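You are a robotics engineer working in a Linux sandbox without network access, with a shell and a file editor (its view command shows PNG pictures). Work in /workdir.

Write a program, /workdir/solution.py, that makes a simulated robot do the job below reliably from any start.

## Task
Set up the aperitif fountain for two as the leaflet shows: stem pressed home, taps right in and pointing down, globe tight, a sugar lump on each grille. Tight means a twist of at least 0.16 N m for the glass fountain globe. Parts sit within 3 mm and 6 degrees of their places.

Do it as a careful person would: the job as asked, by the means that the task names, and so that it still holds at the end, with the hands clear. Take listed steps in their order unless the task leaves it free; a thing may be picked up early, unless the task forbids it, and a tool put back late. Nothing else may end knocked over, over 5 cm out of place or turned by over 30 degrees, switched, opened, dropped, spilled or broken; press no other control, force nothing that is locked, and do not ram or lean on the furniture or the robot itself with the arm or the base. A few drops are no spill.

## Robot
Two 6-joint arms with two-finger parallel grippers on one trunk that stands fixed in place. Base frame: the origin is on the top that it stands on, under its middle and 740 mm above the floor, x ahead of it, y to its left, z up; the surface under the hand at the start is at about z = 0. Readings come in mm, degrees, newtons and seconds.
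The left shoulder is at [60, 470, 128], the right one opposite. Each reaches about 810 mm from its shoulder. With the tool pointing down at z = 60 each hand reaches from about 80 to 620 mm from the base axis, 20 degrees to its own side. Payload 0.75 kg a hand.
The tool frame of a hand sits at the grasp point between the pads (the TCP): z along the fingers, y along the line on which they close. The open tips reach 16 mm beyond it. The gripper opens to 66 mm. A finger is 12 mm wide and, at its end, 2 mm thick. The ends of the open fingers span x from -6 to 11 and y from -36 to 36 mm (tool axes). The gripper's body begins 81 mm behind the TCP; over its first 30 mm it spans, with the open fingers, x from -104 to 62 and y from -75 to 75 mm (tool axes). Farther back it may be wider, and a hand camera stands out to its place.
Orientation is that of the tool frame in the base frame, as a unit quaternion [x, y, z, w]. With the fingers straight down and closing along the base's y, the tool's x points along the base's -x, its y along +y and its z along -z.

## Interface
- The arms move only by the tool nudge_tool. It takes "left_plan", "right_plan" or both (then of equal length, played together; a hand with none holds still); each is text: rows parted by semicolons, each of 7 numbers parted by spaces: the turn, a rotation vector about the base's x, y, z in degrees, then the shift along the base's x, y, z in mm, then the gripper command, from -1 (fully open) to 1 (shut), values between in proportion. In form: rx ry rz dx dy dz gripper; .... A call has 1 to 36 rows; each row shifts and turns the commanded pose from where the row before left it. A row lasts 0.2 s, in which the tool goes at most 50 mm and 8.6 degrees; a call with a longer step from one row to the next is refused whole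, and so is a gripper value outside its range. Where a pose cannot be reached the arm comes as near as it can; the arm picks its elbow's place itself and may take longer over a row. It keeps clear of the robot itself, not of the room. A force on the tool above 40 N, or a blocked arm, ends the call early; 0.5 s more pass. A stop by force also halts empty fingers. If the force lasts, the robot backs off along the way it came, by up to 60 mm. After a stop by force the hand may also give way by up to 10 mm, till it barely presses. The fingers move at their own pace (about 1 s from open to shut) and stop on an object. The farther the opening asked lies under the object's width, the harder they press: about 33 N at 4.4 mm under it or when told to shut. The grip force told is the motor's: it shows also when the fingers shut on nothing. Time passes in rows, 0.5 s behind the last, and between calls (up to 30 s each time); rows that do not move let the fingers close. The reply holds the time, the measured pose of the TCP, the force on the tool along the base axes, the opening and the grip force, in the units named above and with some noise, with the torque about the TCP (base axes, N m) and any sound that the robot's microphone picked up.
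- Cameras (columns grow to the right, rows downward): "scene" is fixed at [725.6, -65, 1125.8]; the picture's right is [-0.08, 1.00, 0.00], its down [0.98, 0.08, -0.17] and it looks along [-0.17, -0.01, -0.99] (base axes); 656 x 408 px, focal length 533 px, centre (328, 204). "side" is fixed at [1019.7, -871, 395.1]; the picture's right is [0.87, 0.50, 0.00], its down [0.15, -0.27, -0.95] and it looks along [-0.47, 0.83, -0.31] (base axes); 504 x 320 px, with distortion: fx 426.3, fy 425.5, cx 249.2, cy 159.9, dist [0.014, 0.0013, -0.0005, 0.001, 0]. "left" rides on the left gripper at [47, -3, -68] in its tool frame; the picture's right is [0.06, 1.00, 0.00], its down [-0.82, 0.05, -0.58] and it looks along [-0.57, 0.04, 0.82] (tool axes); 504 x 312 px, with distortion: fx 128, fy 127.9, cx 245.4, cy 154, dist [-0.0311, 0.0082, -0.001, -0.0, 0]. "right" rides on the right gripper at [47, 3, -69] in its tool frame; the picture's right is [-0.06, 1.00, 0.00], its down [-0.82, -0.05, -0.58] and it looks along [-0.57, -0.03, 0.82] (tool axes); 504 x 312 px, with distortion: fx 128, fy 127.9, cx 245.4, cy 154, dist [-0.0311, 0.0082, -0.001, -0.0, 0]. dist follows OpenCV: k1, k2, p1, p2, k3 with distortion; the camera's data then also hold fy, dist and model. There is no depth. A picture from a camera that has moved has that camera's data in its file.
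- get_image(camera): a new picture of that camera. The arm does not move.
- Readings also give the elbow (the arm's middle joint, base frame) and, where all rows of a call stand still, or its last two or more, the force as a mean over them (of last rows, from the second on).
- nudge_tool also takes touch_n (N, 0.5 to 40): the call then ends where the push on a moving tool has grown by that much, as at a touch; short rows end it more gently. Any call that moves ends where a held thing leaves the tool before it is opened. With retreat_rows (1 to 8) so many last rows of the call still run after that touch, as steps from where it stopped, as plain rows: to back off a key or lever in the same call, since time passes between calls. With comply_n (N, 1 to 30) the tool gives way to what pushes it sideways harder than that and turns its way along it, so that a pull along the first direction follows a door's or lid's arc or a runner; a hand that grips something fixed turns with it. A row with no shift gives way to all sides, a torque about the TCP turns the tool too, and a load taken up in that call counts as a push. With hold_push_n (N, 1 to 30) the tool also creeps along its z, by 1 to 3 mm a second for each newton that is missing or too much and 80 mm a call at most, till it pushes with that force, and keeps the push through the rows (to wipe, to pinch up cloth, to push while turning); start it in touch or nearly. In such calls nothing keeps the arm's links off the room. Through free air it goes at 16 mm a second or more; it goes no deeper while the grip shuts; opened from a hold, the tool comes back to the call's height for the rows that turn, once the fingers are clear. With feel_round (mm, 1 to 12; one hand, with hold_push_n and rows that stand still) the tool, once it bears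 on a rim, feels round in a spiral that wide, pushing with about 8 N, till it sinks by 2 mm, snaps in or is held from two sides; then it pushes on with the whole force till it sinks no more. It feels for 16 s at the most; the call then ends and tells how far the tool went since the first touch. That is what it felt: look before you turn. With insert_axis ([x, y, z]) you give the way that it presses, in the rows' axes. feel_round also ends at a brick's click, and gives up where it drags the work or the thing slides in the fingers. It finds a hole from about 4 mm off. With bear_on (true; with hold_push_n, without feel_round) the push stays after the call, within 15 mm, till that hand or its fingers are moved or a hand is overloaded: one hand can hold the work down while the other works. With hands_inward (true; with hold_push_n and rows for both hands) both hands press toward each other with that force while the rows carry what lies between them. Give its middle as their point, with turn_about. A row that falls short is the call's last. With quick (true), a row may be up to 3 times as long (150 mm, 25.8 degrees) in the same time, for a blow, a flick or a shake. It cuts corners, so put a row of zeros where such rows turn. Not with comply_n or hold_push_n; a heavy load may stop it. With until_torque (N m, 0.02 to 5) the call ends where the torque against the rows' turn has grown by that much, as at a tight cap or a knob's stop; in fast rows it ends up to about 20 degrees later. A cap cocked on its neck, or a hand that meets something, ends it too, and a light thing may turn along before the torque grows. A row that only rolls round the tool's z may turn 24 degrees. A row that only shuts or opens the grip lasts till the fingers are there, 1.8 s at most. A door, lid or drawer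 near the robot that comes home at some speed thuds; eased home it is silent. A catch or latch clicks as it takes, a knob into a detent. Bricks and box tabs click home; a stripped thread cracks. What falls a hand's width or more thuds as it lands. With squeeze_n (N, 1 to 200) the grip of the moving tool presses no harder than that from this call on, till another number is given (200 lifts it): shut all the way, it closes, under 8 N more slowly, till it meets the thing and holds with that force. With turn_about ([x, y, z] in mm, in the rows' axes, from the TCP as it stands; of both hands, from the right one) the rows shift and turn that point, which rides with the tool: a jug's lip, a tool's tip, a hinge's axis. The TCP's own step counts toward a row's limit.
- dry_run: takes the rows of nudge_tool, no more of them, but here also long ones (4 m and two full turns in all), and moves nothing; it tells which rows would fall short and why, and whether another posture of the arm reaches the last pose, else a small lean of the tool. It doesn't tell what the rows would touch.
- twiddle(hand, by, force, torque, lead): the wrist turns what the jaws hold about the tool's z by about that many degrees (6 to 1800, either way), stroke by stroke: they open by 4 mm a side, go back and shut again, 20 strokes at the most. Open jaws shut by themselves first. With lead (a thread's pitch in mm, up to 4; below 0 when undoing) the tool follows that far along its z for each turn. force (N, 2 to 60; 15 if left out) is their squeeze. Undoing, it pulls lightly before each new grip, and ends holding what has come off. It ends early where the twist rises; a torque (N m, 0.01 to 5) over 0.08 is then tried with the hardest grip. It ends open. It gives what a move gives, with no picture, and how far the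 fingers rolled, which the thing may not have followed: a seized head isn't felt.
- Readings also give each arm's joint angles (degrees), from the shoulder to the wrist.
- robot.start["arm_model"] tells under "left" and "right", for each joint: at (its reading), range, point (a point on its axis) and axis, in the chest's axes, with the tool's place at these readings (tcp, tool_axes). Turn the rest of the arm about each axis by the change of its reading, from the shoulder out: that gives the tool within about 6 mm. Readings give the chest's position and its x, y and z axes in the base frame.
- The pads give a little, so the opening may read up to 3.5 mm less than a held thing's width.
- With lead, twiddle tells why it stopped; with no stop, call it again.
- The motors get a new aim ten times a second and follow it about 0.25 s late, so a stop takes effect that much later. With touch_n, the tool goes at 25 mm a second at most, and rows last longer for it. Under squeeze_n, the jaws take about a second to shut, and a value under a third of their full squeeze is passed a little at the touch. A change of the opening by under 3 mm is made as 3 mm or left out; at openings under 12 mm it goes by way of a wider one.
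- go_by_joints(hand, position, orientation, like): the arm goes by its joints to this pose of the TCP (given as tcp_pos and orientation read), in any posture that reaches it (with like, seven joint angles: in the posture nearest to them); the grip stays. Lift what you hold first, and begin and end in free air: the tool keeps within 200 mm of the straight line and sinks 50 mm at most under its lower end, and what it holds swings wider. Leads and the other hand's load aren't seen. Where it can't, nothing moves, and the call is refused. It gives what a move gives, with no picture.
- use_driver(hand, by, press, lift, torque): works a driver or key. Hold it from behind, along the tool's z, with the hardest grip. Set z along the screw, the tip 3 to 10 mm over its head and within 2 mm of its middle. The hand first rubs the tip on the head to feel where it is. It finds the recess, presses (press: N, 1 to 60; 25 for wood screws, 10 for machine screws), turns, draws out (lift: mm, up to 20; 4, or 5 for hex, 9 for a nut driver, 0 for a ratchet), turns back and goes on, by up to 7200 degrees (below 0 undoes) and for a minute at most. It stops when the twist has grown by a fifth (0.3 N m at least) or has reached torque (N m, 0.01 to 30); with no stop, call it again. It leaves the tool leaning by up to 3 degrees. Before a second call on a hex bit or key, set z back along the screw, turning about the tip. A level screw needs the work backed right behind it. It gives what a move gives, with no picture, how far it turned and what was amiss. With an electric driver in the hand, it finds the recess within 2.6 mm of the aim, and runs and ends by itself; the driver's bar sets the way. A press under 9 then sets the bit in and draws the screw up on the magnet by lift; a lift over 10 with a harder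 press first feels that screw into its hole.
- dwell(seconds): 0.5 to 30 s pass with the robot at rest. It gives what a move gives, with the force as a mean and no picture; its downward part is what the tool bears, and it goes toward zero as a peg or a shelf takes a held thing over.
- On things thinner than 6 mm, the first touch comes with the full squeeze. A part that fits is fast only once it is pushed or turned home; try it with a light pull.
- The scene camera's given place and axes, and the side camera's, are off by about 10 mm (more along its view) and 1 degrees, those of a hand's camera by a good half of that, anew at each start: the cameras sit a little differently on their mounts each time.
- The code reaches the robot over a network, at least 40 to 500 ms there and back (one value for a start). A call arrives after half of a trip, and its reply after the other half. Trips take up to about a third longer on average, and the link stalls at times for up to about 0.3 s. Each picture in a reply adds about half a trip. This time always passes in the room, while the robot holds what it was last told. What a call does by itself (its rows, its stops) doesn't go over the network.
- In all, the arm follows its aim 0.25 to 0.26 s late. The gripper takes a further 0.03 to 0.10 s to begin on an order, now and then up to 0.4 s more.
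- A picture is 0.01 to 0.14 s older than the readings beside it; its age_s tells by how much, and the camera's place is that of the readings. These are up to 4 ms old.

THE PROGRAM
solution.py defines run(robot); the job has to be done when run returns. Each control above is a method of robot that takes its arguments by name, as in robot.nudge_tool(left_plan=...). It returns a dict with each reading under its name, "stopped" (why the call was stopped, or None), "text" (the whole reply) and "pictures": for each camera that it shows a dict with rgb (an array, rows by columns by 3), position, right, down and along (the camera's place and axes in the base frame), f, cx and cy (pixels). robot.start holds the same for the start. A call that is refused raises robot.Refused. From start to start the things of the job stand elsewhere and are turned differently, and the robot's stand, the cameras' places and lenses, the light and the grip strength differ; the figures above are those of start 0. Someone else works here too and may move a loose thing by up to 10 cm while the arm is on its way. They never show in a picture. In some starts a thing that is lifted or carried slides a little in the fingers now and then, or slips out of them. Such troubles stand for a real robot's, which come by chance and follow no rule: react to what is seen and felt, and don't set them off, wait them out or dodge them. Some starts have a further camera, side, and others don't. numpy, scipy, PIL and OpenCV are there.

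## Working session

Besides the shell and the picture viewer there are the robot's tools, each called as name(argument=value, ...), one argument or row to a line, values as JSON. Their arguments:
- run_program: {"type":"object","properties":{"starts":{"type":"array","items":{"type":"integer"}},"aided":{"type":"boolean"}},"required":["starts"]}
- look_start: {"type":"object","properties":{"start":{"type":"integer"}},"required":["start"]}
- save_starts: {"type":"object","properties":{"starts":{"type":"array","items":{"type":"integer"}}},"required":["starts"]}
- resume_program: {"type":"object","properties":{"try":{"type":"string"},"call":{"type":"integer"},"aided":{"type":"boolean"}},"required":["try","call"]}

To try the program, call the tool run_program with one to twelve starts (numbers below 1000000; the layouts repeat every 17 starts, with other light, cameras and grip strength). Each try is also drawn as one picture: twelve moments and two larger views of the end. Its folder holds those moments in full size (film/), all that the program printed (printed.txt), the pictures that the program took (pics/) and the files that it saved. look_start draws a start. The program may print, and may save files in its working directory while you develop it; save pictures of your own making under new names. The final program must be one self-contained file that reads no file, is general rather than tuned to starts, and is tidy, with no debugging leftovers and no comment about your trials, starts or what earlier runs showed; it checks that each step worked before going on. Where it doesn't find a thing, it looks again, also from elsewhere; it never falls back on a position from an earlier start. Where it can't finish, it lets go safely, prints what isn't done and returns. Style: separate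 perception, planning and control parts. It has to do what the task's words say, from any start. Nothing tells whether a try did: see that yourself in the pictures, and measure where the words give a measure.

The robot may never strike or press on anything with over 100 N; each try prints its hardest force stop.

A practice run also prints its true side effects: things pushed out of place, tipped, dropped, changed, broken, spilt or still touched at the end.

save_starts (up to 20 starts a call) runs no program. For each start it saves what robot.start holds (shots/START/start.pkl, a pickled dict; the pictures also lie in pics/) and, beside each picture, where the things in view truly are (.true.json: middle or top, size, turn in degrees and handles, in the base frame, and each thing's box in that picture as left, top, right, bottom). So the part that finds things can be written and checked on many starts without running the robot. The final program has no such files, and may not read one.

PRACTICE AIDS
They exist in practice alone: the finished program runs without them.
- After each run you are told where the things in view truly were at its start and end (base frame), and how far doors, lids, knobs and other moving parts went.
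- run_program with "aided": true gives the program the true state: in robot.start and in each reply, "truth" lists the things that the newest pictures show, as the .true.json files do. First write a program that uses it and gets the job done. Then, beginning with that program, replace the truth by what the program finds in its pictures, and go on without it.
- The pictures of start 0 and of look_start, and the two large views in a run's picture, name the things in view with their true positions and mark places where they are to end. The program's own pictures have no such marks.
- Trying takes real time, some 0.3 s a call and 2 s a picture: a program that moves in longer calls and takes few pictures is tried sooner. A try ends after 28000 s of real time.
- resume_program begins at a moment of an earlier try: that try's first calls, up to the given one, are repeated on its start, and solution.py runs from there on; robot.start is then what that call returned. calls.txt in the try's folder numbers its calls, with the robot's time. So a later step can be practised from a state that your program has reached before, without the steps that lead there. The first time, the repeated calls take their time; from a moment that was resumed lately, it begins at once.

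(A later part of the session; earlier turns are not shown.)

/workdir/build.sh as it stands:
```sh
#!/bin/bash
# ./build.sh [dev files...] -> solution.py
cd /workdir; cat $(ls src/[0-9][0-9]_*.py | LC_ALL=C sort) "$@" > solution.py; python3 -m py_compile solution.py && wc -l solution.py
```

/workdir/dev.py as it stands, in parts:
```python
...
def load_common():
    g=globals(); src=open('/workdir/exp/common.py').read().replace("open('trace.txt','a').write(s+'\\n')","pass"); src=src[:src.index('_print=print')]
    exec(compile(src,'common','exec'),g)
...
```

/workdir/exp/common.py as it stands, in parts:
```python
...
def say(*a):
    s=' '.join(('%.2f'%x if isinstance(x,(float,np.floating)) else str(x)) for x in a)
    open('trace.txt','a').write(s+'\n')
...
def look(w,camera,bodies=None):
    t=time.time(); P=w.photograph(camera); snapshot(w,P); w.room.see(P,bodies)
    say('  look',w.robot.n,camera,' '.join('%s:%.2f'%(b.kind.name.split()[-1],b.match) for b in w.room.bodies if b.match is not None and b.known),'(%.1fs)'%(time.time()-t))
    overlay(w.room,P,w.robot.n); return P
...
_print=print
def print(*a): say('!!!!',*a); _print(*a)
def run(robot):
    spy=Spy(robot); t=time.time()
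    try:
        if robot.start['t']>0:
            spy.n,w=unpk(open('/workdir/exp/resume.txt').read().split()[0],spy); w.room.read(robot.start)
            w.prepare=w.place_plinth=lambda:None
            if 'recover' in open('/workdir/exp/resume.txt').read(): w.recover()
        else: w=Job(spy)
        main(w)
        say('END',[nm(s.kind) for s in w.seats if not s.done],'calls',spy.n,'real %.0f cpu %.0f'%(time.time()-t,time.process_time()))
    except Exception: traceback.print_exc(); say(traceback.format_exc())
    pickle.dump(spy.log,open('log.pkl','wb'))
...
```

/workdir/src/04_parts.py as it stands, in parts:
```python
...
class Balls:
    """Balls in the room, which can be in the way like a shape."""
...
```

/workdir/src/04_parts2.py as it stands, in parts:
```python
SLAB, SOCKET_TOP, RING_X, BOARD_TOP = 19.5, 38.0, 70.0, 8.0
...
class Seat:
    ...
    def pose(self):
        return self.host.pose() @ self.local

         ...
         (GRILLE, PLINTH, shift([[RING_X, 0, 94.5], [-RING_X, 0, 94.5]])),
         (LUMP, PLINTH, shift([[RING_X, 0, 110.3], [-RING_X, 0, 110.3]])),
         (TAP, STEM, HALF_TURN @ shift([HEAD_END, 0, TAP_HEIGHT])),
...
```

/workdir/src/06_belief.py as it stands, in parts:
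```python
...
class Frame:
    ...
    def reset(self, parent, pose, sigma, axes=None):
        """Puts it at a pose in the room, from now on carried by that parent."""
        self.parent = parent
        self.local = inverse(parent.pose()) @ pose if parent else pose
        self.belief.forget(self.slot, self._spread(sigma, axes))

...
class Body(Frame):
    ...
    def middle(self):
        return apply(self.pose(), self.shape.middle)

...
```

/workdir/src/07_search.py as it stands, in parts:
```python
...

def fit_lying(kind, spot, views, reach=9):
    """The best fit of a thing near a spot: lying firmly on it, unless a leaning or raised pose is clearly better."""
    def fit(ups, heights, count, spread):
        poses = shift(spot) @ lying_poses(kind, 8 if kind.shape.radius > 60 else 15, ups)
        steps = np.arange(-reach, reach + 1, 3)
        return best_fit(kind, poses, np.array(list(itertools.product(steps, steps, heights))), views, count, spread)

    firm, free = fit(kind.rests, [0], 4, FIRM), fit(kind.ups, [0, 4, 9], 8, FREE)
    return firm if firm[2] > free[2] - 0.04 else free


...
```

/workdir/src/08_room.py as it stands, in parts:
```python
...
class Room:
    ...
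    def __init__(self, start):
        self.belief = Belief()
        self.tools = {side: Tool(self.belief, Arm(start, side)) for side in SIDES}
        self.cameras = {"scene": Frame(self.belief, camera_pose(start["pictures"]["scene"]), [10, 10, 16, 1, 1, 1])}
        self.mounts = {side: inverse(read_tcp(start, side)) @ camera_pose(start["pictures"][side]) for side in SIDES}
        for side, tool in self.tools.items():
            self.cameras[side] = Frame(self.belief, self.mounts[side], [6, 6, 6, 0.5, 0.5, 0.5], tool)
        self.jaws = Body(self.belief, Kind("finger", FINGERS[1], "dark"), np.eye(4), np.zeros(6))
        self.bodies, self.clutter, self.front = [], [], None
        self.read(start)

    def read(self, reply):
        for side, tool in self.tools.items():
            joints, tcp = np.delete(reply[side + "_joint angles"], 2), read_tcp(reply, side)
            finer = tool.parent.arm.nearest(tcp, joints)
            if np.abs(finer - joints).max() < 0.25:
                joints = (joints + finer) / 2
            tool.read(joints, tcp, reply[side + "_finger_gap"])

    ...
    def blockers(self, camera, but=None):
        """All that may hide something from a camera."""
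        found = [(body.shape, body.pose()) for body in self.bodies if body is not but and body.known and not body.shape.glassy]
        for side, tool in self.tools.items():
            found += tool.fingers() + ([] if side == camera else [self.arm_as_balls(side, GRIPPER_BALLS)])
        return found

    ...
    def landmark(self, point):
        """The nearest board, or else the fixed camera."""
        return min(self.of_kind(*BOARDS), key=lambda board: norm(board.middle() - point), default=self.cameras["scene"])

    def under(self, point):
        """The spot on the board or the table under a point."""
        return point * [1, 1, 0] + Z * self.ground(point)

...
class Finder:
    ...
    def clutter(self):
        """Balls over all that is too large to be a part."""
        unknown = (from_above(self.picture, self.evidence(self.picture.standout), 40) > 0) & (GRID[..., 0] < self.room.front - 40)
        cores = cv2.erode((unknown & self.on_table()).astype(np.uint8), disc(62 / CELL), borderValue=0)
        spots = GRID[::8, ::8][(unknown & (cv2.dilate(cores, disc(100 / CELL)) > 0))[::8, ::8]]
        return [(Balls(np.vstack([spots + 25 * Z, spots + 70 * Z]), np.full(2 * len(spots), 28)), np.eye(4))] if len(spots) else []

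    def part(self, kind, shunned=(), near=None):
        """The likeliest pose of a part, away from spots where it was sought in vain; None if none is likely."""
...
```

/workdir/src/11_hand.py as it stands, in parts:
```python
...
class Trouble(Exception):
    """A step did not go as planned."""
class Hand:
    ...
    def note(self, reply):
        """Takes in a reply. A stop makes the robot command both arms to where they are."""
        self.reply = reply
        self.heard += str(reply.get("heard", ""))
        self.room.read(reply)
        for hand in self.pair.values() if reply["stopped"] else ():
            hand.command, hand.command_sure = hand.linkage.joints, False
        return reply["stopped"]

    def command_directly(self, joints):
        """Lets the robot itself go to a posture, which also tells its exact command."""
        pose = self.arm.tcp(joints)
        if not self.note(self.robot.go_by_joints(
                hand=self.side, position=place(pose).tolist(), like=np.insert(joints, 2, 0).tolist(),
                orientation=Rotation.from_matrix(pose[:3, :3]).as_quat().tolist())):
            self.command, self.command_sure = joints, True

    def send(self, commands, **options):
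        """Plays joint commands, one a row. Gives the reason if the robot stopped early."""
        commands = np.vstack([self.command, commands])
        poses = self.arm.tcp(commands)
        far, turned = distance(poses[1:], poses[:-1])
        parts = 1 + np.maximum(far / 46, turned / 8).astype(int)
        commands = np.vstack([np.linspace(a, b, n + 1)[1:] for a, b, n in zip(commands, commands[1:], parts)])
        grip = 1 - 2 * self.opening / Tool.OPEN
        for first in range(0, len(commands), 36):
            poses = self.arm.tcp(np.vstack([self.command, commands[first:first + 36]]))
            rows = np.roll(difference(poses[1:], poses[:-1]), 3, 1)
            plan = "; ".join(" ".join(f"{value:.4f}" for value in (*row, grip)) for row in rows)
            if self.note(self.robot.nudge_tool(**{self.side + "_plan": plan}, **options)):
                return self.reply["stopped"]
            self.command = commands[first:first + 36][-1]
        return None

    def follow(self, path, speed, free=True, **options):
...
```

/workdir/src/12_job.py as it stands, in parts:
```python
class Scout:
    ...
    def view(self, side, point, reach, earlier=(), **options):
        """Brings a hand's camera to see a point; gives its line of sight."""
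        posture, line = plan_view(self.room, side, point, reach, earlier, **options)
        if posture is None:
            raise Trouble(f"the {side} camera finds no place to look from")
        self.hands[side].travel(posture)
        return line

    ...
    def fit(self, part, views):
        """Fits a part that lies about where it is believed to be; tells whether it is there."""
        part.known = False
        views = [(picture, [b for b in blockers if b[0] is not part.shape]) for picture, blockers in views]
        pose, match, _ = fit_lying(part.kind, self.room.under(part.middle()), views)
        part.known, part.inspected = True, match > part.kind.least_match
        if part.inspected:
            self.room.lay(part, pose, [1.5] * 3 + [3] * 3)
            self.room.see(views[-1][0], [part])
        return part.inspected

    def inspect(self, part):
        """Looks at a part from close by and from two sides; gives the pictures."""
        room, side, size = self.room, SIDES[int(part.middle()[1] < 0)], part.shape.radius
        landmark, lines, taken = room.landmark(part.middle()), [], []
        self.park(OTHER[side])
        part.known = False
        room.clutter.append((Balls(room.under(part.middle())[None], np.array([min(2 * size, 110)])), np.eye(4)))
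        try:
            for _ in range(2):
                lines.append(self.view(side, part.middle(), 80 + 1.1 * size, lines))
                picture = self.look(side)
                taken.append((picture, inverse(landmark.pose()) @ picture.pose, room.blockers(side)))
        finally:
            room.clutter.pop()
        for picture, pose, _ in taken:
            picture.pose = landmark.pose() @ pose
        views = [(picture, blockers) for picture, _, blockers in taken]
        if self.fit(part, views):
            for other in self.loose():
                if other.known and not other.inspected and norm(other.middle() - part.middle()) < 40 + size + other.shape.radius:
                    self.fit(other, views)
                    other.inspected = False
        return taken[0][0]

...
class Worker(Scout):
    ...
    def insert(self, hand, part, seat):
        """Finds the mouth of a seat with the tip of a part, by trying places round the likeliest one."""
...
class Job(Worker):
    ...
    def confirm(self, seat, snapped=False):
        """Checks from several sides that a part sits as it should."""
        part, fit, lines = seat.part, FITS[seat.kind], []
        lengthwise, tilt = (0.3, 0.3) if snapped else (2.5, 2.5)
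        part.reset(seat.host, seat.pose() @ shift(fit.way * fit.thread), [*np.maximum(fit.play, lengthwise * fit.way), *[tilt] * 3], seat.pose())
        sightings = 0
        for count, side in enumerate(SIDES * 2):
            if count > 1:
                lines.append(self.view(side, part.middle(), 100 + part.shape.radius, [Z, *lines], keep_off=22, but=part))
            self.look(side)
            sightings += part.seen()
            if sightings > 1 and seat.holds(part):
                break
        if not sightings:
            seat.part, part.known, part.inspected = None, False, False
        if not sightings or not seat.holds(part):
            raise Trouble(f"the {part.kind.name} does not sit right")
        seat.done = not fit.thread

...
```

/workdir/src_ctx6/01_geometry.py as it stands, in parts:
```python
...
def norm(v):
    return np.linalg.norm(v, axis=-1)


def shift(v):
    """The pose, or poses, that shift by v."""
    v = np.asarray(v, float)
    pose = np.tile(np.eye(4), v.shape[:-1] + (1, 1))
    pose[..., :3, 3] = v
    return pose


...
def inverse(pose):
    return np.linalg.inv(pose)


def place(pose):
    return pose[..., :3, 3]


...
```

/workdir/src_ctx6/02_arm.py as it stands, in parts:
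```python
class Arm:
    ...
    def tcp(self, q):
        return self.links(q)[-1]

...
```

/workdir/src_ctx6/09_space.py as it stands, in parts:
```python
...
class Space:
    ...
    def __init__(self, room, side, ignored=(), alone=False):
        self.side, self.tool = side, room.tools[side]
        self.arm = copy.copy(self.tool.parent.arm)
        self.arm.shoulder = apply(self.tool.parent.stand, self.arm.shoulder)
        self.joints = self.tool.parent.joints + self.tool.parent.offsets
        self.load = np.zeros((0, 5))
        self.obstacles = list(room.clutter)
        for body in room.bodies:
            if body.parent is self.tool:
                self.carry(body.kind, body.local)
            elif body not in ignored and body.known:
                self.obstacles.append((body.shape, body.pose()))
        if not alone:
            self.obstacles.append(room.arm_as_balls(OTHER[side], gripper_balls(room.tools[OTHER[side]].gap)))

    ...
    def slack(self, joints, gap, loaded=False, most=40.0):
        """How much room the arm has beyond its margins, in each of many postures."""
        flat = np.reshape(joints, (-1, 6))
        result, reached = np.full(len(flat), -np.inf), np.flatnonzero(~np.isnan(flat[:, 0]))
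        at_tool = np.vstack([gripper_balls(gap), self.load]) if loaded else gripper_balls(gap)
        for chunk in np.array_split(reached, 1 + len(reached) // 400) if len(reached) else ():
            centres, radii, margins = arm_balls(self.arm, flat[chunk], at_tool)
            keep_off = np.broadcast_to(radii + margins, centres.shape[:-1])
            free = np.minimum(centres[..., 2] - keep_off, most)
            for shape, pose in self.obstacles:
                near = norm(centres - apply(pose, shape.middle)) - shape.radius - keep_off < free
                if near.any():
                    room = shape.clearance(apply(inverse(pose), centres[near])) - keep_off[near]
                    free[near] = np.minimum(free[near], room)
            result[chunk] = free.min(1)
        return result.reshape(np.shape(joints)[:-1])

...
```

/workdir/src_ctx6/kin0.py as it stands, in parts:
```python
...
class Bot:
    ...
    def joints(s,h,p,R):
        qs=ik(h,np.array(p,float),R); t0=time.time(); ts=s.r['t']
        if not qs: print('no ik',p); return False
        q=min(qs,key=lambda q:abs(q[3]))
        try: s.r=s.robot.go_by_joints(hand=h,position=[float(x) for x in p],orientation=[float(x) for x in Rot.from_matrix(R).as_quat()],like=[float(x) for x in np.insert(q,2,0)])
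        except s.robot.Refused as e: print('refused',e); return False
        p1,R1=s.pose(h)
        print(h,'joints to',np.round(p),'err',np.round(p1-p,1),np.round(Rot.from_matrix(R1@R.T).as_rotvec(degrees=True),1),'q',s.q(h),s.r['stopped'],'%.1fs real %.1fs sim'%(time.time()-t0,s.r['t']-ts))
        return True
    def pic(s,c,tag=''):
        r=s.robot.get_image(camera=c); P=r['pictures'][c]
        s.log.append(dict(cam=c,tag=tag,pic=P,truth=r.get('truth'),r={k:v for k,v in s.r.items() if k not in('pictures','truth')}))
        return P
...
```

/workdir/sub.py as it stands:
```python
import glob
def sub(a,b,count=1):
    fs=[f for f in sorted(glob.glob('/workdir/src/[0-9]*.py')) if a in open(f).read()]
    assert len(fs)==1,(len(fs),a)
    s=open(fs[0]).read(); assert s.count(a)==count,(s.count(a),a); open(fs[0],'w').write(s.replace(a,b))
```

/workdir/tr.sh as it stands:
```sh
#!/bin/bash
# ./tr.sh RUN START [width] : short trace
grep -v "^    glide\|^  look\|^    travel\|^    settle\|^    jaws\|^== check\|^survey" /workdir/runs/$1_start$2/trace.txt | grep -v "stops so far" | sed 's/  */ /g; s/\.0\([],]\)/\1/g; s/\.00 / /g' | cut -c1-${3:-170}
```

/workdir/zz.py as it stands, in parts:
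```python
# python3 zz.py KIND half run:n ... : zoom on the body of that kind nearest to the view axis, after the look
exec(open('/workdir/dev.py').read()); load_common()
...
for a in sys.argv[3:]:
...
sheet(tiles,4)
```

```bash
cd /workdir && export OMP_NUM_THREADS=1 && python3 - <<'EOF'
from sub import sub
# own base
sub('''            free = np.minimum(centres[..., 2] - keep_off, most)
''','''            off_its_base = norm((centres - self.arm.shoulder)[..., :2]) - np.where(np.arange(len(radii)) < 13, -np.inf, 90)
            free = np.minimum(np.minimum(centres[..., 2], off_its_base) - keep_off, most)
''')
# keep-out
sub('''        self.bodies, self.clutter, self.front = [], [], None
''','''        self.bodies, self.clutter, self.front = [], [], None
        self.suspect = []   # balls round spots where something may lie that has not been made out
''')
sub('''self.obstacles = list(room.clutter)''','''self.obstacles = room.clutter + room.suspect''')
sub('''        room.clutter.append((Balls(room.under(part.middle())[None], np.array([min(2 * size, 110)])), np.eye(4)))
        try:
            for _ in range(2):
                lines.append(self.view(side, part.middle(), 80 + 1.1 * size, lines))
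                picture = self.look(side)
                taken.append((picture, inverse(landmark.pose()) @ picture.pose, room.blockers(side)))
        finally:
            room.clutter.pop()
''','''        room.suspect.append((Balls(room.under(part.middle())[None], np.array([min(2 * size, 110)])), np.eye(4)))
        for _ in range(2):
            lines.append(self.view(side, part.middle(), 80 + 1.1 * size, lines))
            picture = self.look(side)
            taken.append((picture, inverse(landmark.pose()) @ picture.pose, room.blockers(side)))
''')
sub('''landmark, lines, taken = room.landmark(part.middle()), [], []''','''landmark, lines, taken = room.landmark(part.middle()), [Z] * part.shape.glassy, []''')
sub('''                if part.inspected:
                    return
                shunned.append(spot)''','''                if part.inspected:
                    return self.room.suspect.clear()
                shunned.append(spot)''')
sub('''        pose, match, _ = fit_lying(part.kind, self.room.under(part.middle()), views)
''','''        pose, match, _ = fit_lying(part.kind, self.room.under(part.middle()), views, 12)
''')
sub('''def fit_lying(kind, spot, views, reach=9):''','''def fit_lying(kind, spot, views, reach):''')
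# short calls
sub('''        """Takes in a reply. A stop makes the robot command both arms to where they are."""
        self.reply = reply
        self.heard += str(reply.get("heard", ""))
        self.room.read(reply)
        for hand in self.pair.values() if reply["stopped"] else ():
            hand.command, hand.command_sure = hand.linkage.joints, False
        return reply["stopped"]
''','''        """Takes in a reply; tells whether the robot stopped early, after which it commands both arms to where they are."""
        self.reply = reply
        self.heard += str(reply.get("heard", ""))
        self.room.read(reply)
        for hand in self.pair.values() if reply["stopped"] else ():
            hand.command, hand.command_sure = hand.linkage.joints, False
        if "out of reach" in reply["text"]:
            self.command_directly(self.linkage.joints)
            raise Trouble(f"the {self.side} hand cannot reach that far")
        return bool(reply["stopped"])
''')
sub('''        """Plays joint commands, one a row. Gives the reason if the robot stopped early."""''','''        """Plays joint commands, one a row; tells whether the robot stopped early."""''')
sub('''                return self.reply["stopped"]
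            self.command = commands[first:first + 36][-1]
        return None
''','''                return True
            self.command = commands[first:first + 36][-1]
        return False
''')
# confirm
sub('''        lengthwise, tilt = (0.3, 0.3) if snapped else (2.5, 2.5)
        part.reset(seat.host, seat.pose() @ shift(fit.way * fit.thread), [*np.maximum(fit.play, lengthwise * fit.way), *[tilt] * 3], seat.pose())
''','''        lengthwise, tilt, spin = (0.3, 0.3, 0.3) if snapped else (2.5 if fit.force > 5 or fit.thread else 0.4, 1, 2.5)
        sigma = np.where([*fit.way, *fit.way], [lengthwise] * 3 + [spin] * 3, [fit.play] * 3 + [tilt] * 3)
        part.reset(seat.host, seat.pose() @ shift(fit.way * fit.thread), sigma, seat.pose())
''')
sub('''shift([[RING_X, 0, 110.3], [-RING_X, 0, 110.3]])''','''shift([[RING_X, 0, 110], [-RING_X, 0, 110]])''')
EOF
python3 - <<'EOF'
s=open('/workdir/exp/common.py').read()
s=s.replace('''def print(*a): say('!!!!',*a); _print(*a)''','''SAID=[]
def print(*a):
    say('!!!!',*a); _print(*a); SAID.append(a)
    if SAID[-3:]==[a]*3 or len(SAID)>7: raise RuntimeError('dev stop')''')
open('/workdir/exp/common.py','w').write(s)
EOF
./build.sh exp/common.py; cat t9.py | head -40
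```

```text
2565 solution.py
exec(open('/workdir/t8.py').read().split("if __name__")[0].replace("        elif 'leaflet' in n","        elif n.startswith('board'): room.add(BOARDS['globe' in n],pose,sg)\n        elif 'leaflet' in n").replace("shift([*move,0])@pose","nudged(pose,move)").replace("move=(0,0)","move=np.zeros(6)").replace("for c in ['scene','side','left','right']:\n        try: d=json.load(open(f'/workdir/shots/{s}/","for c,u in itertools.product(['scene','side','left','right'],(s,s+17)):\n        try: d=json.load(open(f'/workdir/shots/{u}/").replace("            r=[]\n","            r=[]; room.bodies=[b for b in room.bodies if b.kind not in BOARDS]\n"))
for s in eval(sys.argv[1]):
    room,pl=make_room(s); t=time.time(); tr=plan_plinth(room,pl); step=difference(tr.goal,pl.pose()) if tr else np.zeros(6)
    print(s,place(pl.pose())[:2],round(heading(pl.pose()[:3,0])),'step',step[[0,1,5]],tr and (tr.side,round(tr.cost,1)),'%.1fs'%(time.time()-t))
    o,P=evaluate(s,step)
    def best(res): return min(float(x.split('(')[0]) for r in res for x in r.split('/'))
    print('      ',' '.join('%s %s'%(k[-5:],'|'.join(res[0].replace(' ','') for res in v)) for k,v in o.items()),flush=True)
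```

```bash
cd /workdir && python3 - <<'EOF'
from sub import sub
sub('''        pose = self.arm.tcp(joints)
        if not self.note(self.robot.go_by_joints(
                hand=self.side, position=place(pose).tolist(), like=np.insert(joints, 2, 0).tolist(),
                orientation=Rotation.from_matrix(pose[:3, :3]).as_quat().tolist())):
            self.command, self.command_sure = joints, True
''','''        pose = self.arm.tcp(joints)
        self.command, self.command_sure = joints, False
        with contextlib.suppress(self.robot.Refused):
            self.command_sure = not self.note(self.robot.go_by_joints(
                hand=self.side, position=place(pose).tolist(), like=np.insert(joints, 2, 0).tolist(),
                orientation=Rotation.from_matrix(pose[:3, :3]).as_quat().tolist()))
''')
sub('import copy\n','import contextlib\nimport copy\n')
EOF
./build.sh exp/common.py
```

```text
2567 solution.py
```

run_program(
  starts=[1,2,3,5],
  aided=true,
)

```text
start 1: the program ran to its end; ended at 1689 s after 695 calls; force stops 0; side effects: fountain key on the floor; picture: runs/024_start1/film.png
truly, at the start (base frame, mm): marble fountain plinth middle [471.0, -81.0, 19.0], turned -163.0 degrees; aperitif glass middle [643.0, -234.0, 49.0], turned 56.0 degrees; sugar grille middle [654.0, -476.0, 16.0], turned 126.0 degrees; sugar lump middle [573.0, -494.0, 14.0], turned 40.0 degrees; brass fountain tap middle [545.0, -421.0, 18.0], turned -175.0 degrees; black tap key middle [409.0, -442.0, 23.0], turned -176.0 degrees; aperitif glass middle [662.0, 139.0, 46.0], turned -93.0 degrees; sugar grille middle [595.0, 298.0, 16.0], turned 170.0 degrees; sugar lump middle [633.0, 357.0, 14.0], turned -133.0 degrees; brass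 fountain tap middle [524.0, 248.0, 18.0], turned 93.0 degrees; black tap key middle [587.0, 366.0, 23.0], turned -85.0 degrees; fountain stem middle [402.0, 153.0, 20.0], turned -179.0 degrees; glass fountain globe middle [468.0, -272.0, 60.0], turned 168.0 degrees; aperitif fountain leaflet middle [184.0, -23.0, 133.0], turned 96.0 degrees; board with fountain stem middle [524.0, 253.0, 15.0], turned 82.0 degrees; board with fountain globe middle [526.0, -360.0, 15.0], turned 91.0 degrees
truly, at the end (base frame, mm): marble fountain plinth middle [471.0, -79.0, 19.0], turned -163.0 degrees; aperitif glass middle [404.0, -98.0, 61.0], turned 27.0 degrees; sugar grille middle [404.0, -99.0, 103.0], turned -103.0 degrees; sugar lump middle [404.0, -100.0, 110.0], turned -164.0 degrees; brass fountain tap middle [430.0, -90.0, 159.0], turned -165.0 degrees; black tap key middle [402.0, -97.0, 176.0], turned -165.0 degrees; aperitif glass middle [537.0, -59.0, 61.0], turned -167.0 degrees; sugar grille middle [537.0, -58.0, 103.0], turned -161.0 degrees; sugar lump middle [536.0, -59.0, 110.0], turned 19.0 degrees; brass fountain tap middle [511.0, -67.0, 159.0], turned 16.0 degrees; black tap key middle [1096.0, -826.0, -732.0], turned 66.0 degrees; fountain stem middle [471.0, -79.0, 104.0], turned 16.0 degrees; glass fountain globe middle [468.0, -272.0, 60.0], turned 168.0 degrees; board with fountain globe middle [526.0, -360.0, 15.0], turned 91.0 degrees; board with fountain stem middle [524.0, 253.0, 15.0], turned 82.0 degrees; aperitif fountain leaflet middle [184.0, -23.0, 133.0], turned 96.0 degrees
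Trouble: the fingers did not get hold of the grille as planned.
Trouble: no hand can take the tap to its place.
Trouble: no hand can take the tap to its place.
Trouble: the key does not sit right.
Trouble: no hand can take the key to its place.
Trouble: no hand can take the key to its place.
Trouble: no hand can take the key to its place.
Traceback (most recent call last):
  File "solution.py", line 2432, in run
    if not self.advance():
           ~~~~~~~~~~~~^^
  File "solution.py", line 2525, in g
    fn(*a,**k); return f(*a,**k)
                       ~^^^^^^^^
  File "solution.py", line 2420, in advance
    self.fill(*self.choose(seats))
    ~~~~~~~~~^^^^^^^^^^^^^^^^^^^^^
  File "solution.py", line 2333, in fill
    raise Trouble(f"no hand can take the {part.kind.name} to its place")
<run_path>.Trouble: no hand can take the key to its place

During handling of the above exception, another exception occurred:

Traceback (most recent call last):
  File "solution.py", line 2563, in run
    main(w)
    ~~~~^^^
  File "solution.py", line 2567, in main
    def main(w): w.run()
                 ~~~~~^^
  File "solution.py", line 2435, in run
    print(f"Trouble: {trouble}.")
    ~~~~~^^^^^^^^^^^^^^^^^^^^^^^^
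  File "solution.py", line 2554, in print
    if SAID[-3:]==[a]*3 or len(SAID)>7: raise RuntimeError('dev stop')
                                        ^^^^^^^^^^^^^^^^^^^^^^^^^^^^^^
RuntimeError: dev stop

start 2: the program ran to its end; ended at 1407 s after 711 calls; force stops 0; side effects: fountain glass is still touched; picture: runs/024_start2/film.png
truly, at the start (base frame, mm): marble fountain plinth middle [533.0, -24.0, 19.0], turned -144.0 degrees; aperitif glass middle [542.0, -211.0, 49.0], turned 144.0 degrees; sugar grille middle [641.0, -307.0, 16.0], turned -99.0 degrees; sugar lump middle [580.0, -426.0, 14.0], turned 151.0 degrees; brass fountain tap middle [557.0, -352.0, 18.0], turned 135.0 degrees; black tap key middle [493.0, -433.0, 23.0], turned -171.0 degrees; aperitif glass middle [605.0, 466.0, 46.0], turned -137.0 degrees; sugar grille middle [605.0, 276.0, 16.0], turned 3.0 degrees; sugar lump middle [607.0, 390.0, 14.0], turned 90.0 degrees; brass fountain tap middle [462.0, 368.0, 18.0], turned -58.0 degrees; black tap key middle [660.0, 359.0, 15.0], turned 16.0 degrees; fountain stem middle [361.0, 328.0, 19.0], turned -93.0 degrees; glass fountain globe middle [412.0, -268.0, 60.0], turned 82.0 degrees; aperitif fountain leaflet middle [167.0, -105.0, 133.0], turned 88.0 degrees; board with fountain globe middle [537.0, -311.0, 15.0], turned 90.0 degrees
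truly, at the end (base frame, mm): marble fountain plinth middle [533.0, -24.0, 19.0], turned -144.0 degrees; aperitif glass middle [476.0, -64.0, 61.0], turned 139.0 degrees; sugar grille middle [641.0, -307.0, 16.0], turned -99.0 degrees; sugar lump middle [580.0, -426.0, 14.0], turned 151.0 degrees; brass fountain tap middle [557.0, -352.0, 18.0], turned 135.0 degrees; black tap key middle [493.0, -433.0, 23.0], turned -171.0 degrees; aperitif glass middle [588.0, 14.0, 67.0], turned 104.0 degrees; sugar grille middle [605.0, 276.0, 16.0], turned 3.0 degrees; sugar lump middle [607.0, 390.0, 14.0], turned 90.0 degrees; brass fountain tap middle [462.0, 368.0, 18.0], turned -58.0 degrees; black tap key middle [660.0, 359.0, 15.0], turned 16.0 degrees; fountain stem middle [533.0, -24.0, 104.0], turned 36.0 degrees; glass fountain globe middle [412.0, -268.0, 60.0], turned 82.0 degrees; board with fountain globe middle [537.0, -311.0, 15.0], turned 90.0 degrees; board with fountain stem middle [512.0, 305.0, 15.0], turned 90.0 degrees; aperitif fountain leaflet middle [167.0, -105.0, 133.0], turned 88.0 degrees
Trouble: the glass does not go in.
Trouble: the glass does not go in.
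Trouble: the glass does not go in.
Traceback (most recent call last):
  File "solution.py", line 2432, in run
    if not self.advance():
           ~~~~~~~~~~~~^^
  File "solution.py", line 2525, in g
    fn(*a,**k); return f(*a,**k)
                       ~^^^^^^^^
  File "solution.py", line 2420, in advance
    self.fill(*self.choose(seats))
    ~~~~~~~~~^^^^^^^^^^^^^^^^^^^^^
  File "solution.py", line 2344, in fill
    self.insert(hand, part, seat)
    ~~~~~~~~~~~^^^^^^^^^^^^^^^^^^
  File "solution.py", line 2507, in g
    r=f(*a,**k); fn(r,*a,**k); return r
  File "solution.py", line 2209, in insert
    raise Trouble(f"the {part.kind.name} does not go in")
<run_path>.Trouble: the glass does not go in

During handling of the above exception, another exception occurred:

Traceback (most recent call last):
  File "solution.py", line 2563, in run
    main(w)
    ~~~~^^^
  File "solution.py", line 2567, in main
    def main(w): w.run()
                 ~~~~~^^
  File "solution.py", line 2435, in run
    print(f"Trouble: {trouble}.")
    ~~~~~^^^^^^^^^^^^^^^^^^^^^^^^
  File "solution.py", line 2554, in print
    if SAID[-3:]==[a]*3 or len(SAID)>7: raise RuntimeError('dev stop')
                                        ^^^^^^^^^^^^^^^^^^^^^^^^^^^^^^
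RuntimeError: dev stop

start 3: the program ran to its end; ended at 1936 s after 1080 calls; force stops 0; side effects: fountain glass is still touched; picture: runs/024_start3/film.png
truly, at the start (base frame, mm): marble fountain plinth middle [447.0, 36.0, 19.0], turned -12.0 degrees; aperitif glass middle [512.0, -185.0, 49.0], turned 60.0 degrees; sugar grille middle [639.0, -171.0, 16.0], turned 79.0 degrees; sugar lump middle [595.0, -369.0, 14.0], turned 131.0 degrees; brass fountain tap middle [537.0, -297.0, 28.0], turned -90.0 degrees; black tap key middle [516.0, -478.0, 8.0], turned -10.0 degrees; aperitif glass middle [493.0, 183.0, 49.0], turned 4.0 degrees; sugar grille middle [618.0, 289.0, 16.0], turned 176.0 degrees; sugar lump middle [589.0, 454.0, 11.0], turned 140.0 degrees; brass fountain tap middle [484.0, 411.0, 18.0], turned -60.0 degrees; black tap key middle [577.0, 334.0, 16.0], turned 103.0 degrees; fountain stem middle [404.0, 315.0, 20.0], turned 100.0 degrees; glass fountain globe middle [391.0, -180.0, 60.0], turned 124.0 degrees; striped t-shirt middle [326.0, -576.0, 31.0], its own corners (two of the hem, then the upper outer ends) [[292.0, -548.0, 2.0], [350.0, -559.0, 1.0], [412.0, -544.0, 1.0], [278.0, -613.0, 1.0]], the middle of its top edge [390.0, -595.0, 19.0], 20% lying open; aperitif fountain leaflet middle [193.0, -32.0, 133.0], turned 91.0 degrees; board with fountain stem middle [514.0, 305.0, 15.0], turned 87.0 degrees
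truly, at the end (base frame, mm): marble fountain plinth middle [448.0, 36.0, 19.0], turned -12.0 degrees; aperitif glass middle [512.0, -185.0, 49.0], turned 60.0 degrees; sugar grille middle [639.0, -171.0, 16.0], turned 79.0 degrees; sugar lump middle [595.0, -369.0, 14.0], turned 131.0 degrees; brass fountain tap middle [537.0, -297.0, 28.0], turned -90.0 degrees; black tap key middle [516.0, -478.0, 8.0], turned -10.0 degrees; aperitif glass middle [278.0, 342.0, 45.0], turned -13.0 degrees; sugar grille middle [618.0, 289.0, 16.0], turned 176.0 degrees; sugar lump middle [589.0, 454.0, 11.0], turned 140.0 degrees; brass fountain tap middle [484.0, 411.0, 18.0], turned -60.0 degrees; black tap key middle [577.0, 334.0, 16.0], turned 103.0 degrees; fountain stem middle [448.0, 36.0, 104.0], turned -13.0 degrees; glass fountain globe middle [391.0, -180.0, 60.0], turned 124.0 degrees; board with fountain stem middle [514.0, 305.0, 15.0], turned 87.0 degrees; striped t-shirt middle [326.0, -576.0, 31.0], its own corners (two of the hem, then the upper outer ends) [[292.0, -548.0, 2.0], [350.0, -559.0, 1.0], [412.0, -544.0, 1.0], [278.0, -613.0, 1.0]], the middle of its top edge [390.0, -595.0, 19.0], 20% lying open; board with fountain globe middle [512.0, -305.0, 15.0], turned 90.0 degrees
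Trouble: the glass does not go in.
Trouble: the glass is not where it was.
Trouble: the glass does not go in.
Trouble: the glass does not go in.
Trouble: what the left hand pressed came loose in its fingers.
Trouble: the glass does not go in.
Trouble: the glass does not go in.
Trouble: what the left hand pressed came loose in its fingers.
Traceback (most recent call last):
  File "solution.py", line 2430, in run
    self.recover()
    ~~~~~~~~~~~~^^
  File "solution.py", line 2525, in g
    fn(*a,**k); return f(*a,**k)
                       ~^^^^^^^^
  File "solution.py", line 2406, in recover
    self.put_down(hand, part)
    ~~~~~~~~~~~~~^^^^^^^^^^^^
  File "solution.py", line 2507, in g
    r=f(*a,**k); fn(r,*a,**k); return r
  File "solution.py", line 2166, in put_down
    hand.press(shift(-6 * Z) @ goal @ inverse(part.local), Z, hand.pinch, 1.5)
    ~~~~~~~~~~^^^^^^^^^^^^^^^^^^^^^^^^^^^^^^^^^^^^^^^^^^^^^^^^^^^^^^^^^^^^^^^^
  File "solution.py", line 2507, in g
    r=f(*a,**k); fn(r,*a,**k); return r
  File "solution.py", line 1903, in press
    raise Trouble(f"what the {self.side} hand pressed came loose in its fingers")
<run_path>.Trouble: what the left hand pressed came loose in its fingers

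During handling of the above exception, another exception occurred:

Traceback (most recent call last):
  File "solution.py", line 2563, in run
    main(w)
    ~~~~^^^
  File "solution.py", line 2567, in main
    def main(w): w.run()
                 ~~~~~^^
  File "solution.py", line 2435, in run
    print(f"Trouble: {trouble}.")
    ~~~~~^^^^^^^^^^^^^^^^^^^^^^^^
  File "solution.py", line 2554, in print
    if SAID[-3:]==[a]*3 or len(SAID)>7: raise RuntimeError('dev stop')
                                        ^^^^^^^^^^^^^^^^^^^^^^^^^^^^^^
RuntimeError: dev stop

start 5: the program ran to its end; ended at 789 s after 376 calls; force stops 0; side effects: none; picture: runs/024_start5/film.png
truly, at the start (base frame, mm): marble fountain plinth middle [534.0, 84.0, 19.0], turned 16.0 degrees; aperitif glass middle [356.0, -52.0, 45.0], turned 99.0 degrees; sugar grille middle [643.0, -242.0, 16.0], turned 15.0 degrees; sugar lump middle [596.0, -333.0, 14.0], turned -88.0 degrees; brass fountain tap middle [486.0, -288.0, 18.0], turned -45.0 degrees; black tap key middle [483.0, -144.0, 23.0], turned -129.0 degrees; aperitif glass middle [610.0, 265.0, 49.0], turned -18.0 degrees; sugar grille middle [655.0, 358.0, 14.0], turned -77.0 degrees; sugar lump middle [586.0, 424.0, 14.0], turned -42.0 degrees; brass fountain tap middle [518.0, 377.0, 18.0], turned -112.0 degrees; black tap key middle [396.0, 252.0, 15.0], turned -7.0 degrees; fountain stem middle [374.0, 320.0, 19.0], turned -123.0 degrees; glass fountain globe middle [278.0, -172.0, 44.0], turned 52.0 degrees; aperitif fountain leaflet middle [178.0, 139.0, 133.0], turned 89.0 degrees; striped t-shirt middle [326.0, -476.0, 31.0], its own corners (two of the hem, then the upper outer ends)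 [[292.0, -448.0, 2.0], [350.0, -459.0, 1.0], [412.0, -444.0, 1.0], [278.0, -513.0, 1.0]], the middle of its top edge [391.0, -495.0, 19.0], 20% lying open; board with fountain stem middle [512.0, 405.0, 15.0], turned 90.0 degrees
truly, at the end (base frame, mm): marble fountain plinth middle [534.0, 84.0, 19.0], turned 16.0 degrees; aperitif glass middle [302.0, 24.0, 40.0], turned 87.0 degrees; sugar grille middle [643.0, -242.0, 16.0], turned 15.0 degrees; sugar lump middle [596.0, -333.0, 14.0], turned -88.0 degrees; brass fountain tap middle [486.0, -288.0, 18.0], turned -45.0 degrees; black tap key middle [483.0, -144.0, 23.0], turned -129.0 degrees; aperitif glass middle [602.0, 102.0, 61.0], turned -33.0 degrees; sugar grille middle [655.0, 358.0, 14.0], turned -77.0 degrees; sugar lump middle [586.0, 424.0, 14.0], turned -42.0 degrees; brass fountain tap middle [518.0, 377.0, 18.0], turned -112.0 degrees; black tap key middle [396.0, 252.0, 15.0], turned -7.0 degrees; fountain stem middle [534.0, 84.0, 104.0], turned 16.0 degrees; glass fountain globe middle [278.0, -172.0, 44.0], turned 52.0 degrees; aperitif fountain leaflet middle [177.0, 139.0, 133.0], turned 89.0 degrees; board with fountain globe middle [514.0, -199.0, 15.0], turned 92.0 degrees; board with fountain stem middle [512.0, 405.0, 15.0], turned 90.0 degrees
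Trouble: the glass does not go in.
Trouble: the right arm met something on its way.
Trouble: no hand can take the glass to its place.
Trouble: the glass is not where it was.
Trouble: no hand can take the glass to its place.
Trouble: the glass is not where it was.
Trouble: no hand can take the glass to its place.
Trouble: the glass is not where it was.
Traceback (most recent call last):
  File "solution.py", line 2432, in run
    if not self.advance():
           ~~~~~~~~~~~~^^
  File "solution.py", line 2525, in g
    fn(*a,**k); return f(*a,**k)
                       ~^^^^^^^^
  File "solution.py", line 2420, in advance
    self.fill(*self.choose(seats))
    ~~~~~~~~~^^^^^^^^^^^^^^^^^^^^^
  File "solution.py", line 2334, in fill
    hand = self.lift(part, transfer)
  File "solution.py", line 2507, in g
    r=f(*a,**k); fn(r,*a,**k); return r
  File "solution.py", line 2128, in lift
    hand = self.take(part, transfer)
  File "solution.py", line 2120, in take
    hand = self.grasp(part, transfer)
  File "solution.py", line 2105, in grasp
    raise Trouble(f"the {part.kind.name} is not where it was")
<run_path>.Trouble: the glass is not where it was

During handling of the above exception, another exception occurred:

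Traceback (most recent call last):
  File "solution.py", line 2563, in run
    main(w)
    ~~~~^^^
  File "solution.py", line 2567, in main
    def main(w): w.run()
                 ~~~~~^^
  File "solution.py", line 2435, in run
    print(f"Trouble: {trouble}.")
    ~~~~~^^^^^^^^^^^^^^^^^^^^^^^^
  File "solution.py", line 2554, in print
    if SAID[-3:]==[a]*3 or len(SAID)>7: raise RuntimeError('dev stop')
                                        ^^^^^^^^^^^^^^^^^^^^^^^^^^^^^^
RuntimeError: dev stop
```

```bash
cd /workdir; sed -i 's/except Exception: traceback.print_exc(); say(traceback.format_exc())/except Exception as e:\n        say(traceback.format_exc())\n        if "dev stop" not in str(e): _print(traceback.format_exc()[-700:])/' exp/common.py; sed -i 's/| grep -v "stops so far"/| grep -v "stops so far\\|^  File\\|^    [~^a-z]*[~^]"/' tr.sh; ./tr.sh 024 2 150 | head -60
```

```text
 fit 11 stem True 0.58 [361, 328, 19] -93 95 est [368.88 338.25 21.86] -93.47 94.74
 fit 11 tap True 0.47 [462, 368, 18] -58 15 est [467.5 376.18 21.32] -58.92 14.53
choose stem left cost 0.19 width 14.40 tilt 80.01 xup 0.98
lifted 22 stem [-0.4 -0.7 -0.7 -0.1 -0. -0.2] 0.56 [361, 328, 63] -93 95 est [369.25 336.4 63.61] 86.79 94.24
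 measured 30 [530, -25, 124] 35 1 est [532.32 -18.36 124.54] -143.46 0.46
 pressed 40 left 6.55 push 4.50 
 measured 44 [530, -26, 123] 34 0 est [532.45 -19.12 122.4 ] -144.52 0.28
 pressed 51 left -1.80 push 4.50 
inside 51 [-2.83 -1.21 9.2 -0.46 0.34 0.32]
 # 58 ['heard: snap']
 pressed 58 left 4.90 push 20 snap
home 58 [-3.11 -0.82 -0.1 -0.26 -0.24 0.77] True
CONFIRMED 63 stem [-0.18 -0.02 -0.27 -0.02 -0.21 0.2 ] [533, -24, 104] 36 0 est [535.1 -17.89 104.54] -143.70 0.23 plinth [533, -24, 19] -144 0 est [5
 fit 68 glass True 0.60 [605, 466, 46] -137 17 est [605.92 475.96 45.33] -91.56 17.53
 fit 68 lump True 0.77 [607, 390, 14] 90 0 est [608.67 398.32 14.89] 90.49 0.03
 fit 73 glass True 0.45 [542, -211, 49] 144 0 est [ 543.6 -203.63 50.16] -3.30 0.39
choose glass right cost 0 width 51.70 tilt 39.99 xup -0.64
lifted 86 glass [-3.6 -2.7 -0.9 0.8 -2. 0.6] 0.34 [540, -212, 93] 143 0 est [ 542.01 -207.54 94.81] -139.21 1.33
 measured 95 [475, -62, 68] 139 2 est [475.92 -59.09 69.49] -143.81 0.40
 pressed 102 left 0.71 push 1.50 
inside 102 [-1.82 -0.69 1.71 -0.3 0.45 -0.14]
 pressed 104 left 7.15 push 1.50 
home 104 [-2.78 -0.91 2.15 -0.2 0.16 -0.35] False
CONFIRMED 109 glass [-0.23 -1.63 0.45 -0.43 -0.01 0.81] [476, -64, 61] 139 0 est [478.49 -59.28 60.94] -142.88 0.38 plinth [533, -24, 19] -144 0 est [
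choose glass left cost 0.04 width 51.70 tilt 60.04 xup 0.87
lifted 119 glass [ 0.9 2.2 -3.3 -1.9 -0.4 0.1] 0.45 [604, 467, 88] -137 17 est [604.16 472.82 91.18] -15.08 15.51
 measured 129 [588, 15, 68] 97 2 est [589.68 21.67 71.06] -143.54 0.84
 pressed 139 left 3.14 push 1.50 
 measured 143 [589, 16, 63] 96 1 est [590.97 22.53 65.94] -143.84 0.14
 pressed 151 left 3.45 push 1.50 
 measured 155 [589, 16, 62] 96 1 est [590.89 22.57 64.84] -143.77 0.12
 pressed 165 left 3.19 push 1.50 
 measured 169 [589, 17, 62] 96 0 est [590.76 23.11 64.88] -143.87 0.94
 pressed 176 left 7.34 push 1.50 
 measured 182 [587, 13, 72] 96 1 est [587.77 17.67 74.08] -143.94 1.95
 pressed 191 left 2.76 push 1.50 
 measured 195 [589, 17, 62] 96 1 est [589.15 21.74 63.54] -144.11 0.90
 pressed 202 left 1.57 push 1.50 
 measured 206 [589, 17, 63] 96 0 est [589.53 22. 64.67] -143.50 0.71
 pressed 214 left 6.29 push 1.50 
 measured 218 [589, 14, 67] 96 0 est [588.99 18.93 68.67] -144.12 1.81
 pressed 225 left 2.83 push 1.50 
 measured 231 [588, 17, 65] 96 1 est [588.05 22.99 68.41] -144.79 0.95
 pressed 238 left 7.22 push 1.50 
 measured 242 [588, 15, 66] 96 0 est [588.34 21.11 69.96] -144.15 1.72
 pressed 250 left 4.49 push 1.50 
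 measured 254 [587, 15, 67] 96 1 est [587.08 22.06 70.4 ] -144.45 0.70
 pressed 262 left 3.95 push 1.50 
 measured 266 [588, 17, 62] 97 1 est [588.45 22.8 65.89] -144.23 1.71
 pressed 273 left 9.34 push 1.50 
 measured 278 [587, 16, 66] 97 1 est [587.55 21.63 68.49] -143.82 2.06
 pressed 285 left 9.15 push 1.50 
 measured 289 [585, 15, 67] 96 2 est [585.02 19.94 70.46] -144.37 1.63
 pressed 296 left 7.95 push 1.50 
 measured 300 [587, 17, 66] 97 1 est [586.95 22.75 68.97] -144.01 0.32
 pressed 302 left 7.85 push 1.50 
!!!! Trouble: the glass does not go in.
 pressed 313 left 12.25 push 1.50 
put down 316 [285, 329, 60] -119 1 est [288.04 336.01 47.41] 0.28 1.01
 fit 323 glass True 0.48 [287, 331, 41] -119 0 est [287.67 333.63 45.37] -4.82 1.57
```

```bash
cd /workdir && export OMP_NUM_THREADS=1 && sed -n '/lifted 119/,/pressed 176/p' runs/024_start2/trace.txt | sed 's/  */ /g; s/ sur .*//' | cut -c1-150 | head -70; python3 zz.py glass 65 024.2:119 024.2:128 024.2:129 024.2:154 024.2:155 024.2:195
```

```text
lifted 119 glass [ 0.9 2.2 -3.3 -1.9 -0.4 0.1] 0.45 [604.0, 467.0, 88.0] -137.00 17 est [604.16 472.82 91.18] -15.08 15.51
 travel 121 l q [ 32. 46. 59. 59. 36. 106.] miss [ 0.4 0.4 0.2 -0. 0.2 0.3]
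 look 122 left board:0.60 board:0.51 plinth:0.60 stem:0.57 glass:0.48 glass:0.48 (1.1s)
 glide 123 l miss [ 3.3 3.5 1. 0.1 -0.4 0.2] push 0.00 F [-3. 1.9 -1.2] T [-0.02 -0.07 0.1 ] gap 50.20
 travel 124 r q [ 22. 57. 48. 71. 63. -35.] miss 
 look 125 right board:0.77 plinth:0.50 stem:0.45 glass:0.28 (1.2s)
 settle 127 l 0.9 [ 0.6 0.2 1.1 0.1 -0.1 0.4]
 look 128 left board:0.38 plinth:0.59 stem:0.65 globe:0.38 glass:0.45 glass:0.49 (1.1s)
 look 129 right board:0.77 plinth:0.52 stem:0.46 glass:0.20 (1.3s)
 measured 129 [588.0, 15.0, 68.0] 97.00 2 est [589.68 21.67 71.06] -143.54 0.84
 settle 134 l 1.1 [ 0.2 0.7 0.8 -0.3 -0.6 0.6]
 glide 135 l miss [ 1.6 1.2 0.2 -0.1 -0.1 0.1] push 0.00 F [-4.1 3.5 0.7] T [-0.04 -0.07 0.11] gap 50.20
 glide 136 l miss [ 1.5 0.8 0.4 -0.1 -0.3 -0. ] push 0.00 F [0.8 0.5 0.7] T [ 0. 0. -0.09] gap 50.20
 glide 137 l miss [ 2. 0.8 0.8 -0.4 -0.3 0.4] push 0.00 F [3. 1.1 5.2] T [ 0.05 -0.05 -0.16] gap 50.20
 glide 138 l miss [ 1.9 0.6 2.1 -0.2 -0.3 0.3] push 0.00 F [-4.3 3.1 1.1] T [-0.02 -0.05 0.09] gap 50.20
 glide 139 l miss [ 2.1 1. 1.6 -0.4 -0.1 0.5] push 1.50 F [-1.4 2.4 6.6] T [ 0.06 -0.16 0.11] gap 50.20
 pressed 139 left 3.14 push 1.50 
 glide 141 l miss [ 1.7 1.1 -3.8 0. -0.2 0.1] push 0.00 F [ 2.6 -1.1 -3. ] T [-0.05 -0.08 0.11] gap 50.20
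 look 142 left board:0.36 plinth:0.59 stem:0.61 globe:0.46 glass:0.44 glass:0.49 (1.2s)
 look 143 right board:0.76 plinth:0.54 stem:0.42 glass:0.13 (1.3s)
 measured 143 [589.0, 16.0, 63.0] 96.00 1 est [590.97 22.53 65.94] -143.84 0.14
 settle 148 l 1.6 [ 1.2 0.9 0.5 -0.1 -0.1 0.1]
 glide 149 l miss [ 1.7 0.9 1.4 -0. -0.2 0.2] push 0.00 F [-0.9 2.4 3. ] T [ 0.09 0.07 -0.1 ] gap 50.20
 glide 150 l miss [ 1.6 1.5 -1.3 0.1 -0.3 0.1] push 1.50 F [-0.9 1.8 5.4] T [-0.07 -0.27 0.07] gap 50.20
 glide 151 l miss [ 1.8 0.9 1.8 -0.3 -0.3 0.2] push 1.50 F [1.5 1.1 5.3] T [ 0.07 0.02 -0.08] gap 50.20
 pressed 151 left 3.45 push 1.50 
 glide 153 l miss [ 1.8 1.3 -4. 0.2 -0.1 0.5] push 0.00 F [ 3.3 -1.9 -4.3] T [-0.01 -0.14 0.08] gap 50.20
 look 154 left board:0.38 plinth:0.63 stem:0.63 globe:0.49 glass:0.45 glass:0.47 (1.2s)
 look 155 right board:0.77 plinth:0.53 stem:0.43 glass:0.22 (1.5s)
 measured 155 [589.0, 16.0, 62.0] 96.00 1 est [590.89 22.57 64.84] -143.77 0.12
 settle 160 l 0.3 [ 0. 0.1 0.8 0. -0.2 0.1]
 glide 161 l miss [ 0.6 0.8 1. -0. -0.3 0.1] push 0.00 F [-5.6 4. 0.6] T [ 0.07 -0.02 -0.01] gap 50.20
 glide 162 l miss [ 1.7 0.6 -0.4 0.2 0.1 0.2] push 0.00 F [-5.3 4.4 0.6] T [ 0.03 -0.02 0. ] gap 50.20
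 glide 163 l miss [ 1.4 0.6 1. -0.1 -0.3 0.3] push 0.00 F [ 7.8 -3.4 -1.4] T [-0.01 -0.05 -0.08] gap 50.20
 glide 164 l miss [ 1.7 0.4 2. -0.1 -0.2 0.2] push 0.00 F [-5.2 4.6 1. ] T [ 0.11 -0.07 0.05] gap 50.20
 glide 165 l miss [ 1.8 0.3 1.8 -0.1 -0.2 0.2] push 1.50 F [-3. 3.6 5.4] T [-0.12 -0.17 0.08] gap 50.20
 pressed 165 left 3.19 push 1.50 
 glide 167 l miss [ 1.1 1.9 -3.9 0.3 -0.2 0.4] push 0.00 F [ 9.7 -4.3 -2.2] T [ 0. -0.21 -0.09] gap 50.20
 look 168 left board:0.36 plinth:0.60 stem:0.62 globe:0.51 glass:0.39 glass:0.55 (1.3s)
 look 169 right board:0.76 plinth:0.54 stem:0.43 glass:0.19 (1.6s)
 measured 169 [589.0, 17.0, 62.0] 96.00 0 est [590.76 23.11 64.88] -143.87 0.94
 settle 174 l 1.5 [ 1.1 0.5 1. -0.3 -0.3 0.5]
 glide 175 l miss [ 1.8 0.1 1.5 -0. 0.1 0.5] push 0.00 F [-3.9 3.9 1.5] T [-0.03 0.02 0.06] gap 50.20
 glide 176 l miss [ 1.8 0.2 1.9 -0.1 -0. 0.2] push 1.50 F [1.9 1.3 2.8] T [ 0.01 -0.01 0.03] gap 50.20
 pressed 176 left 7.34 push 1.50 
```

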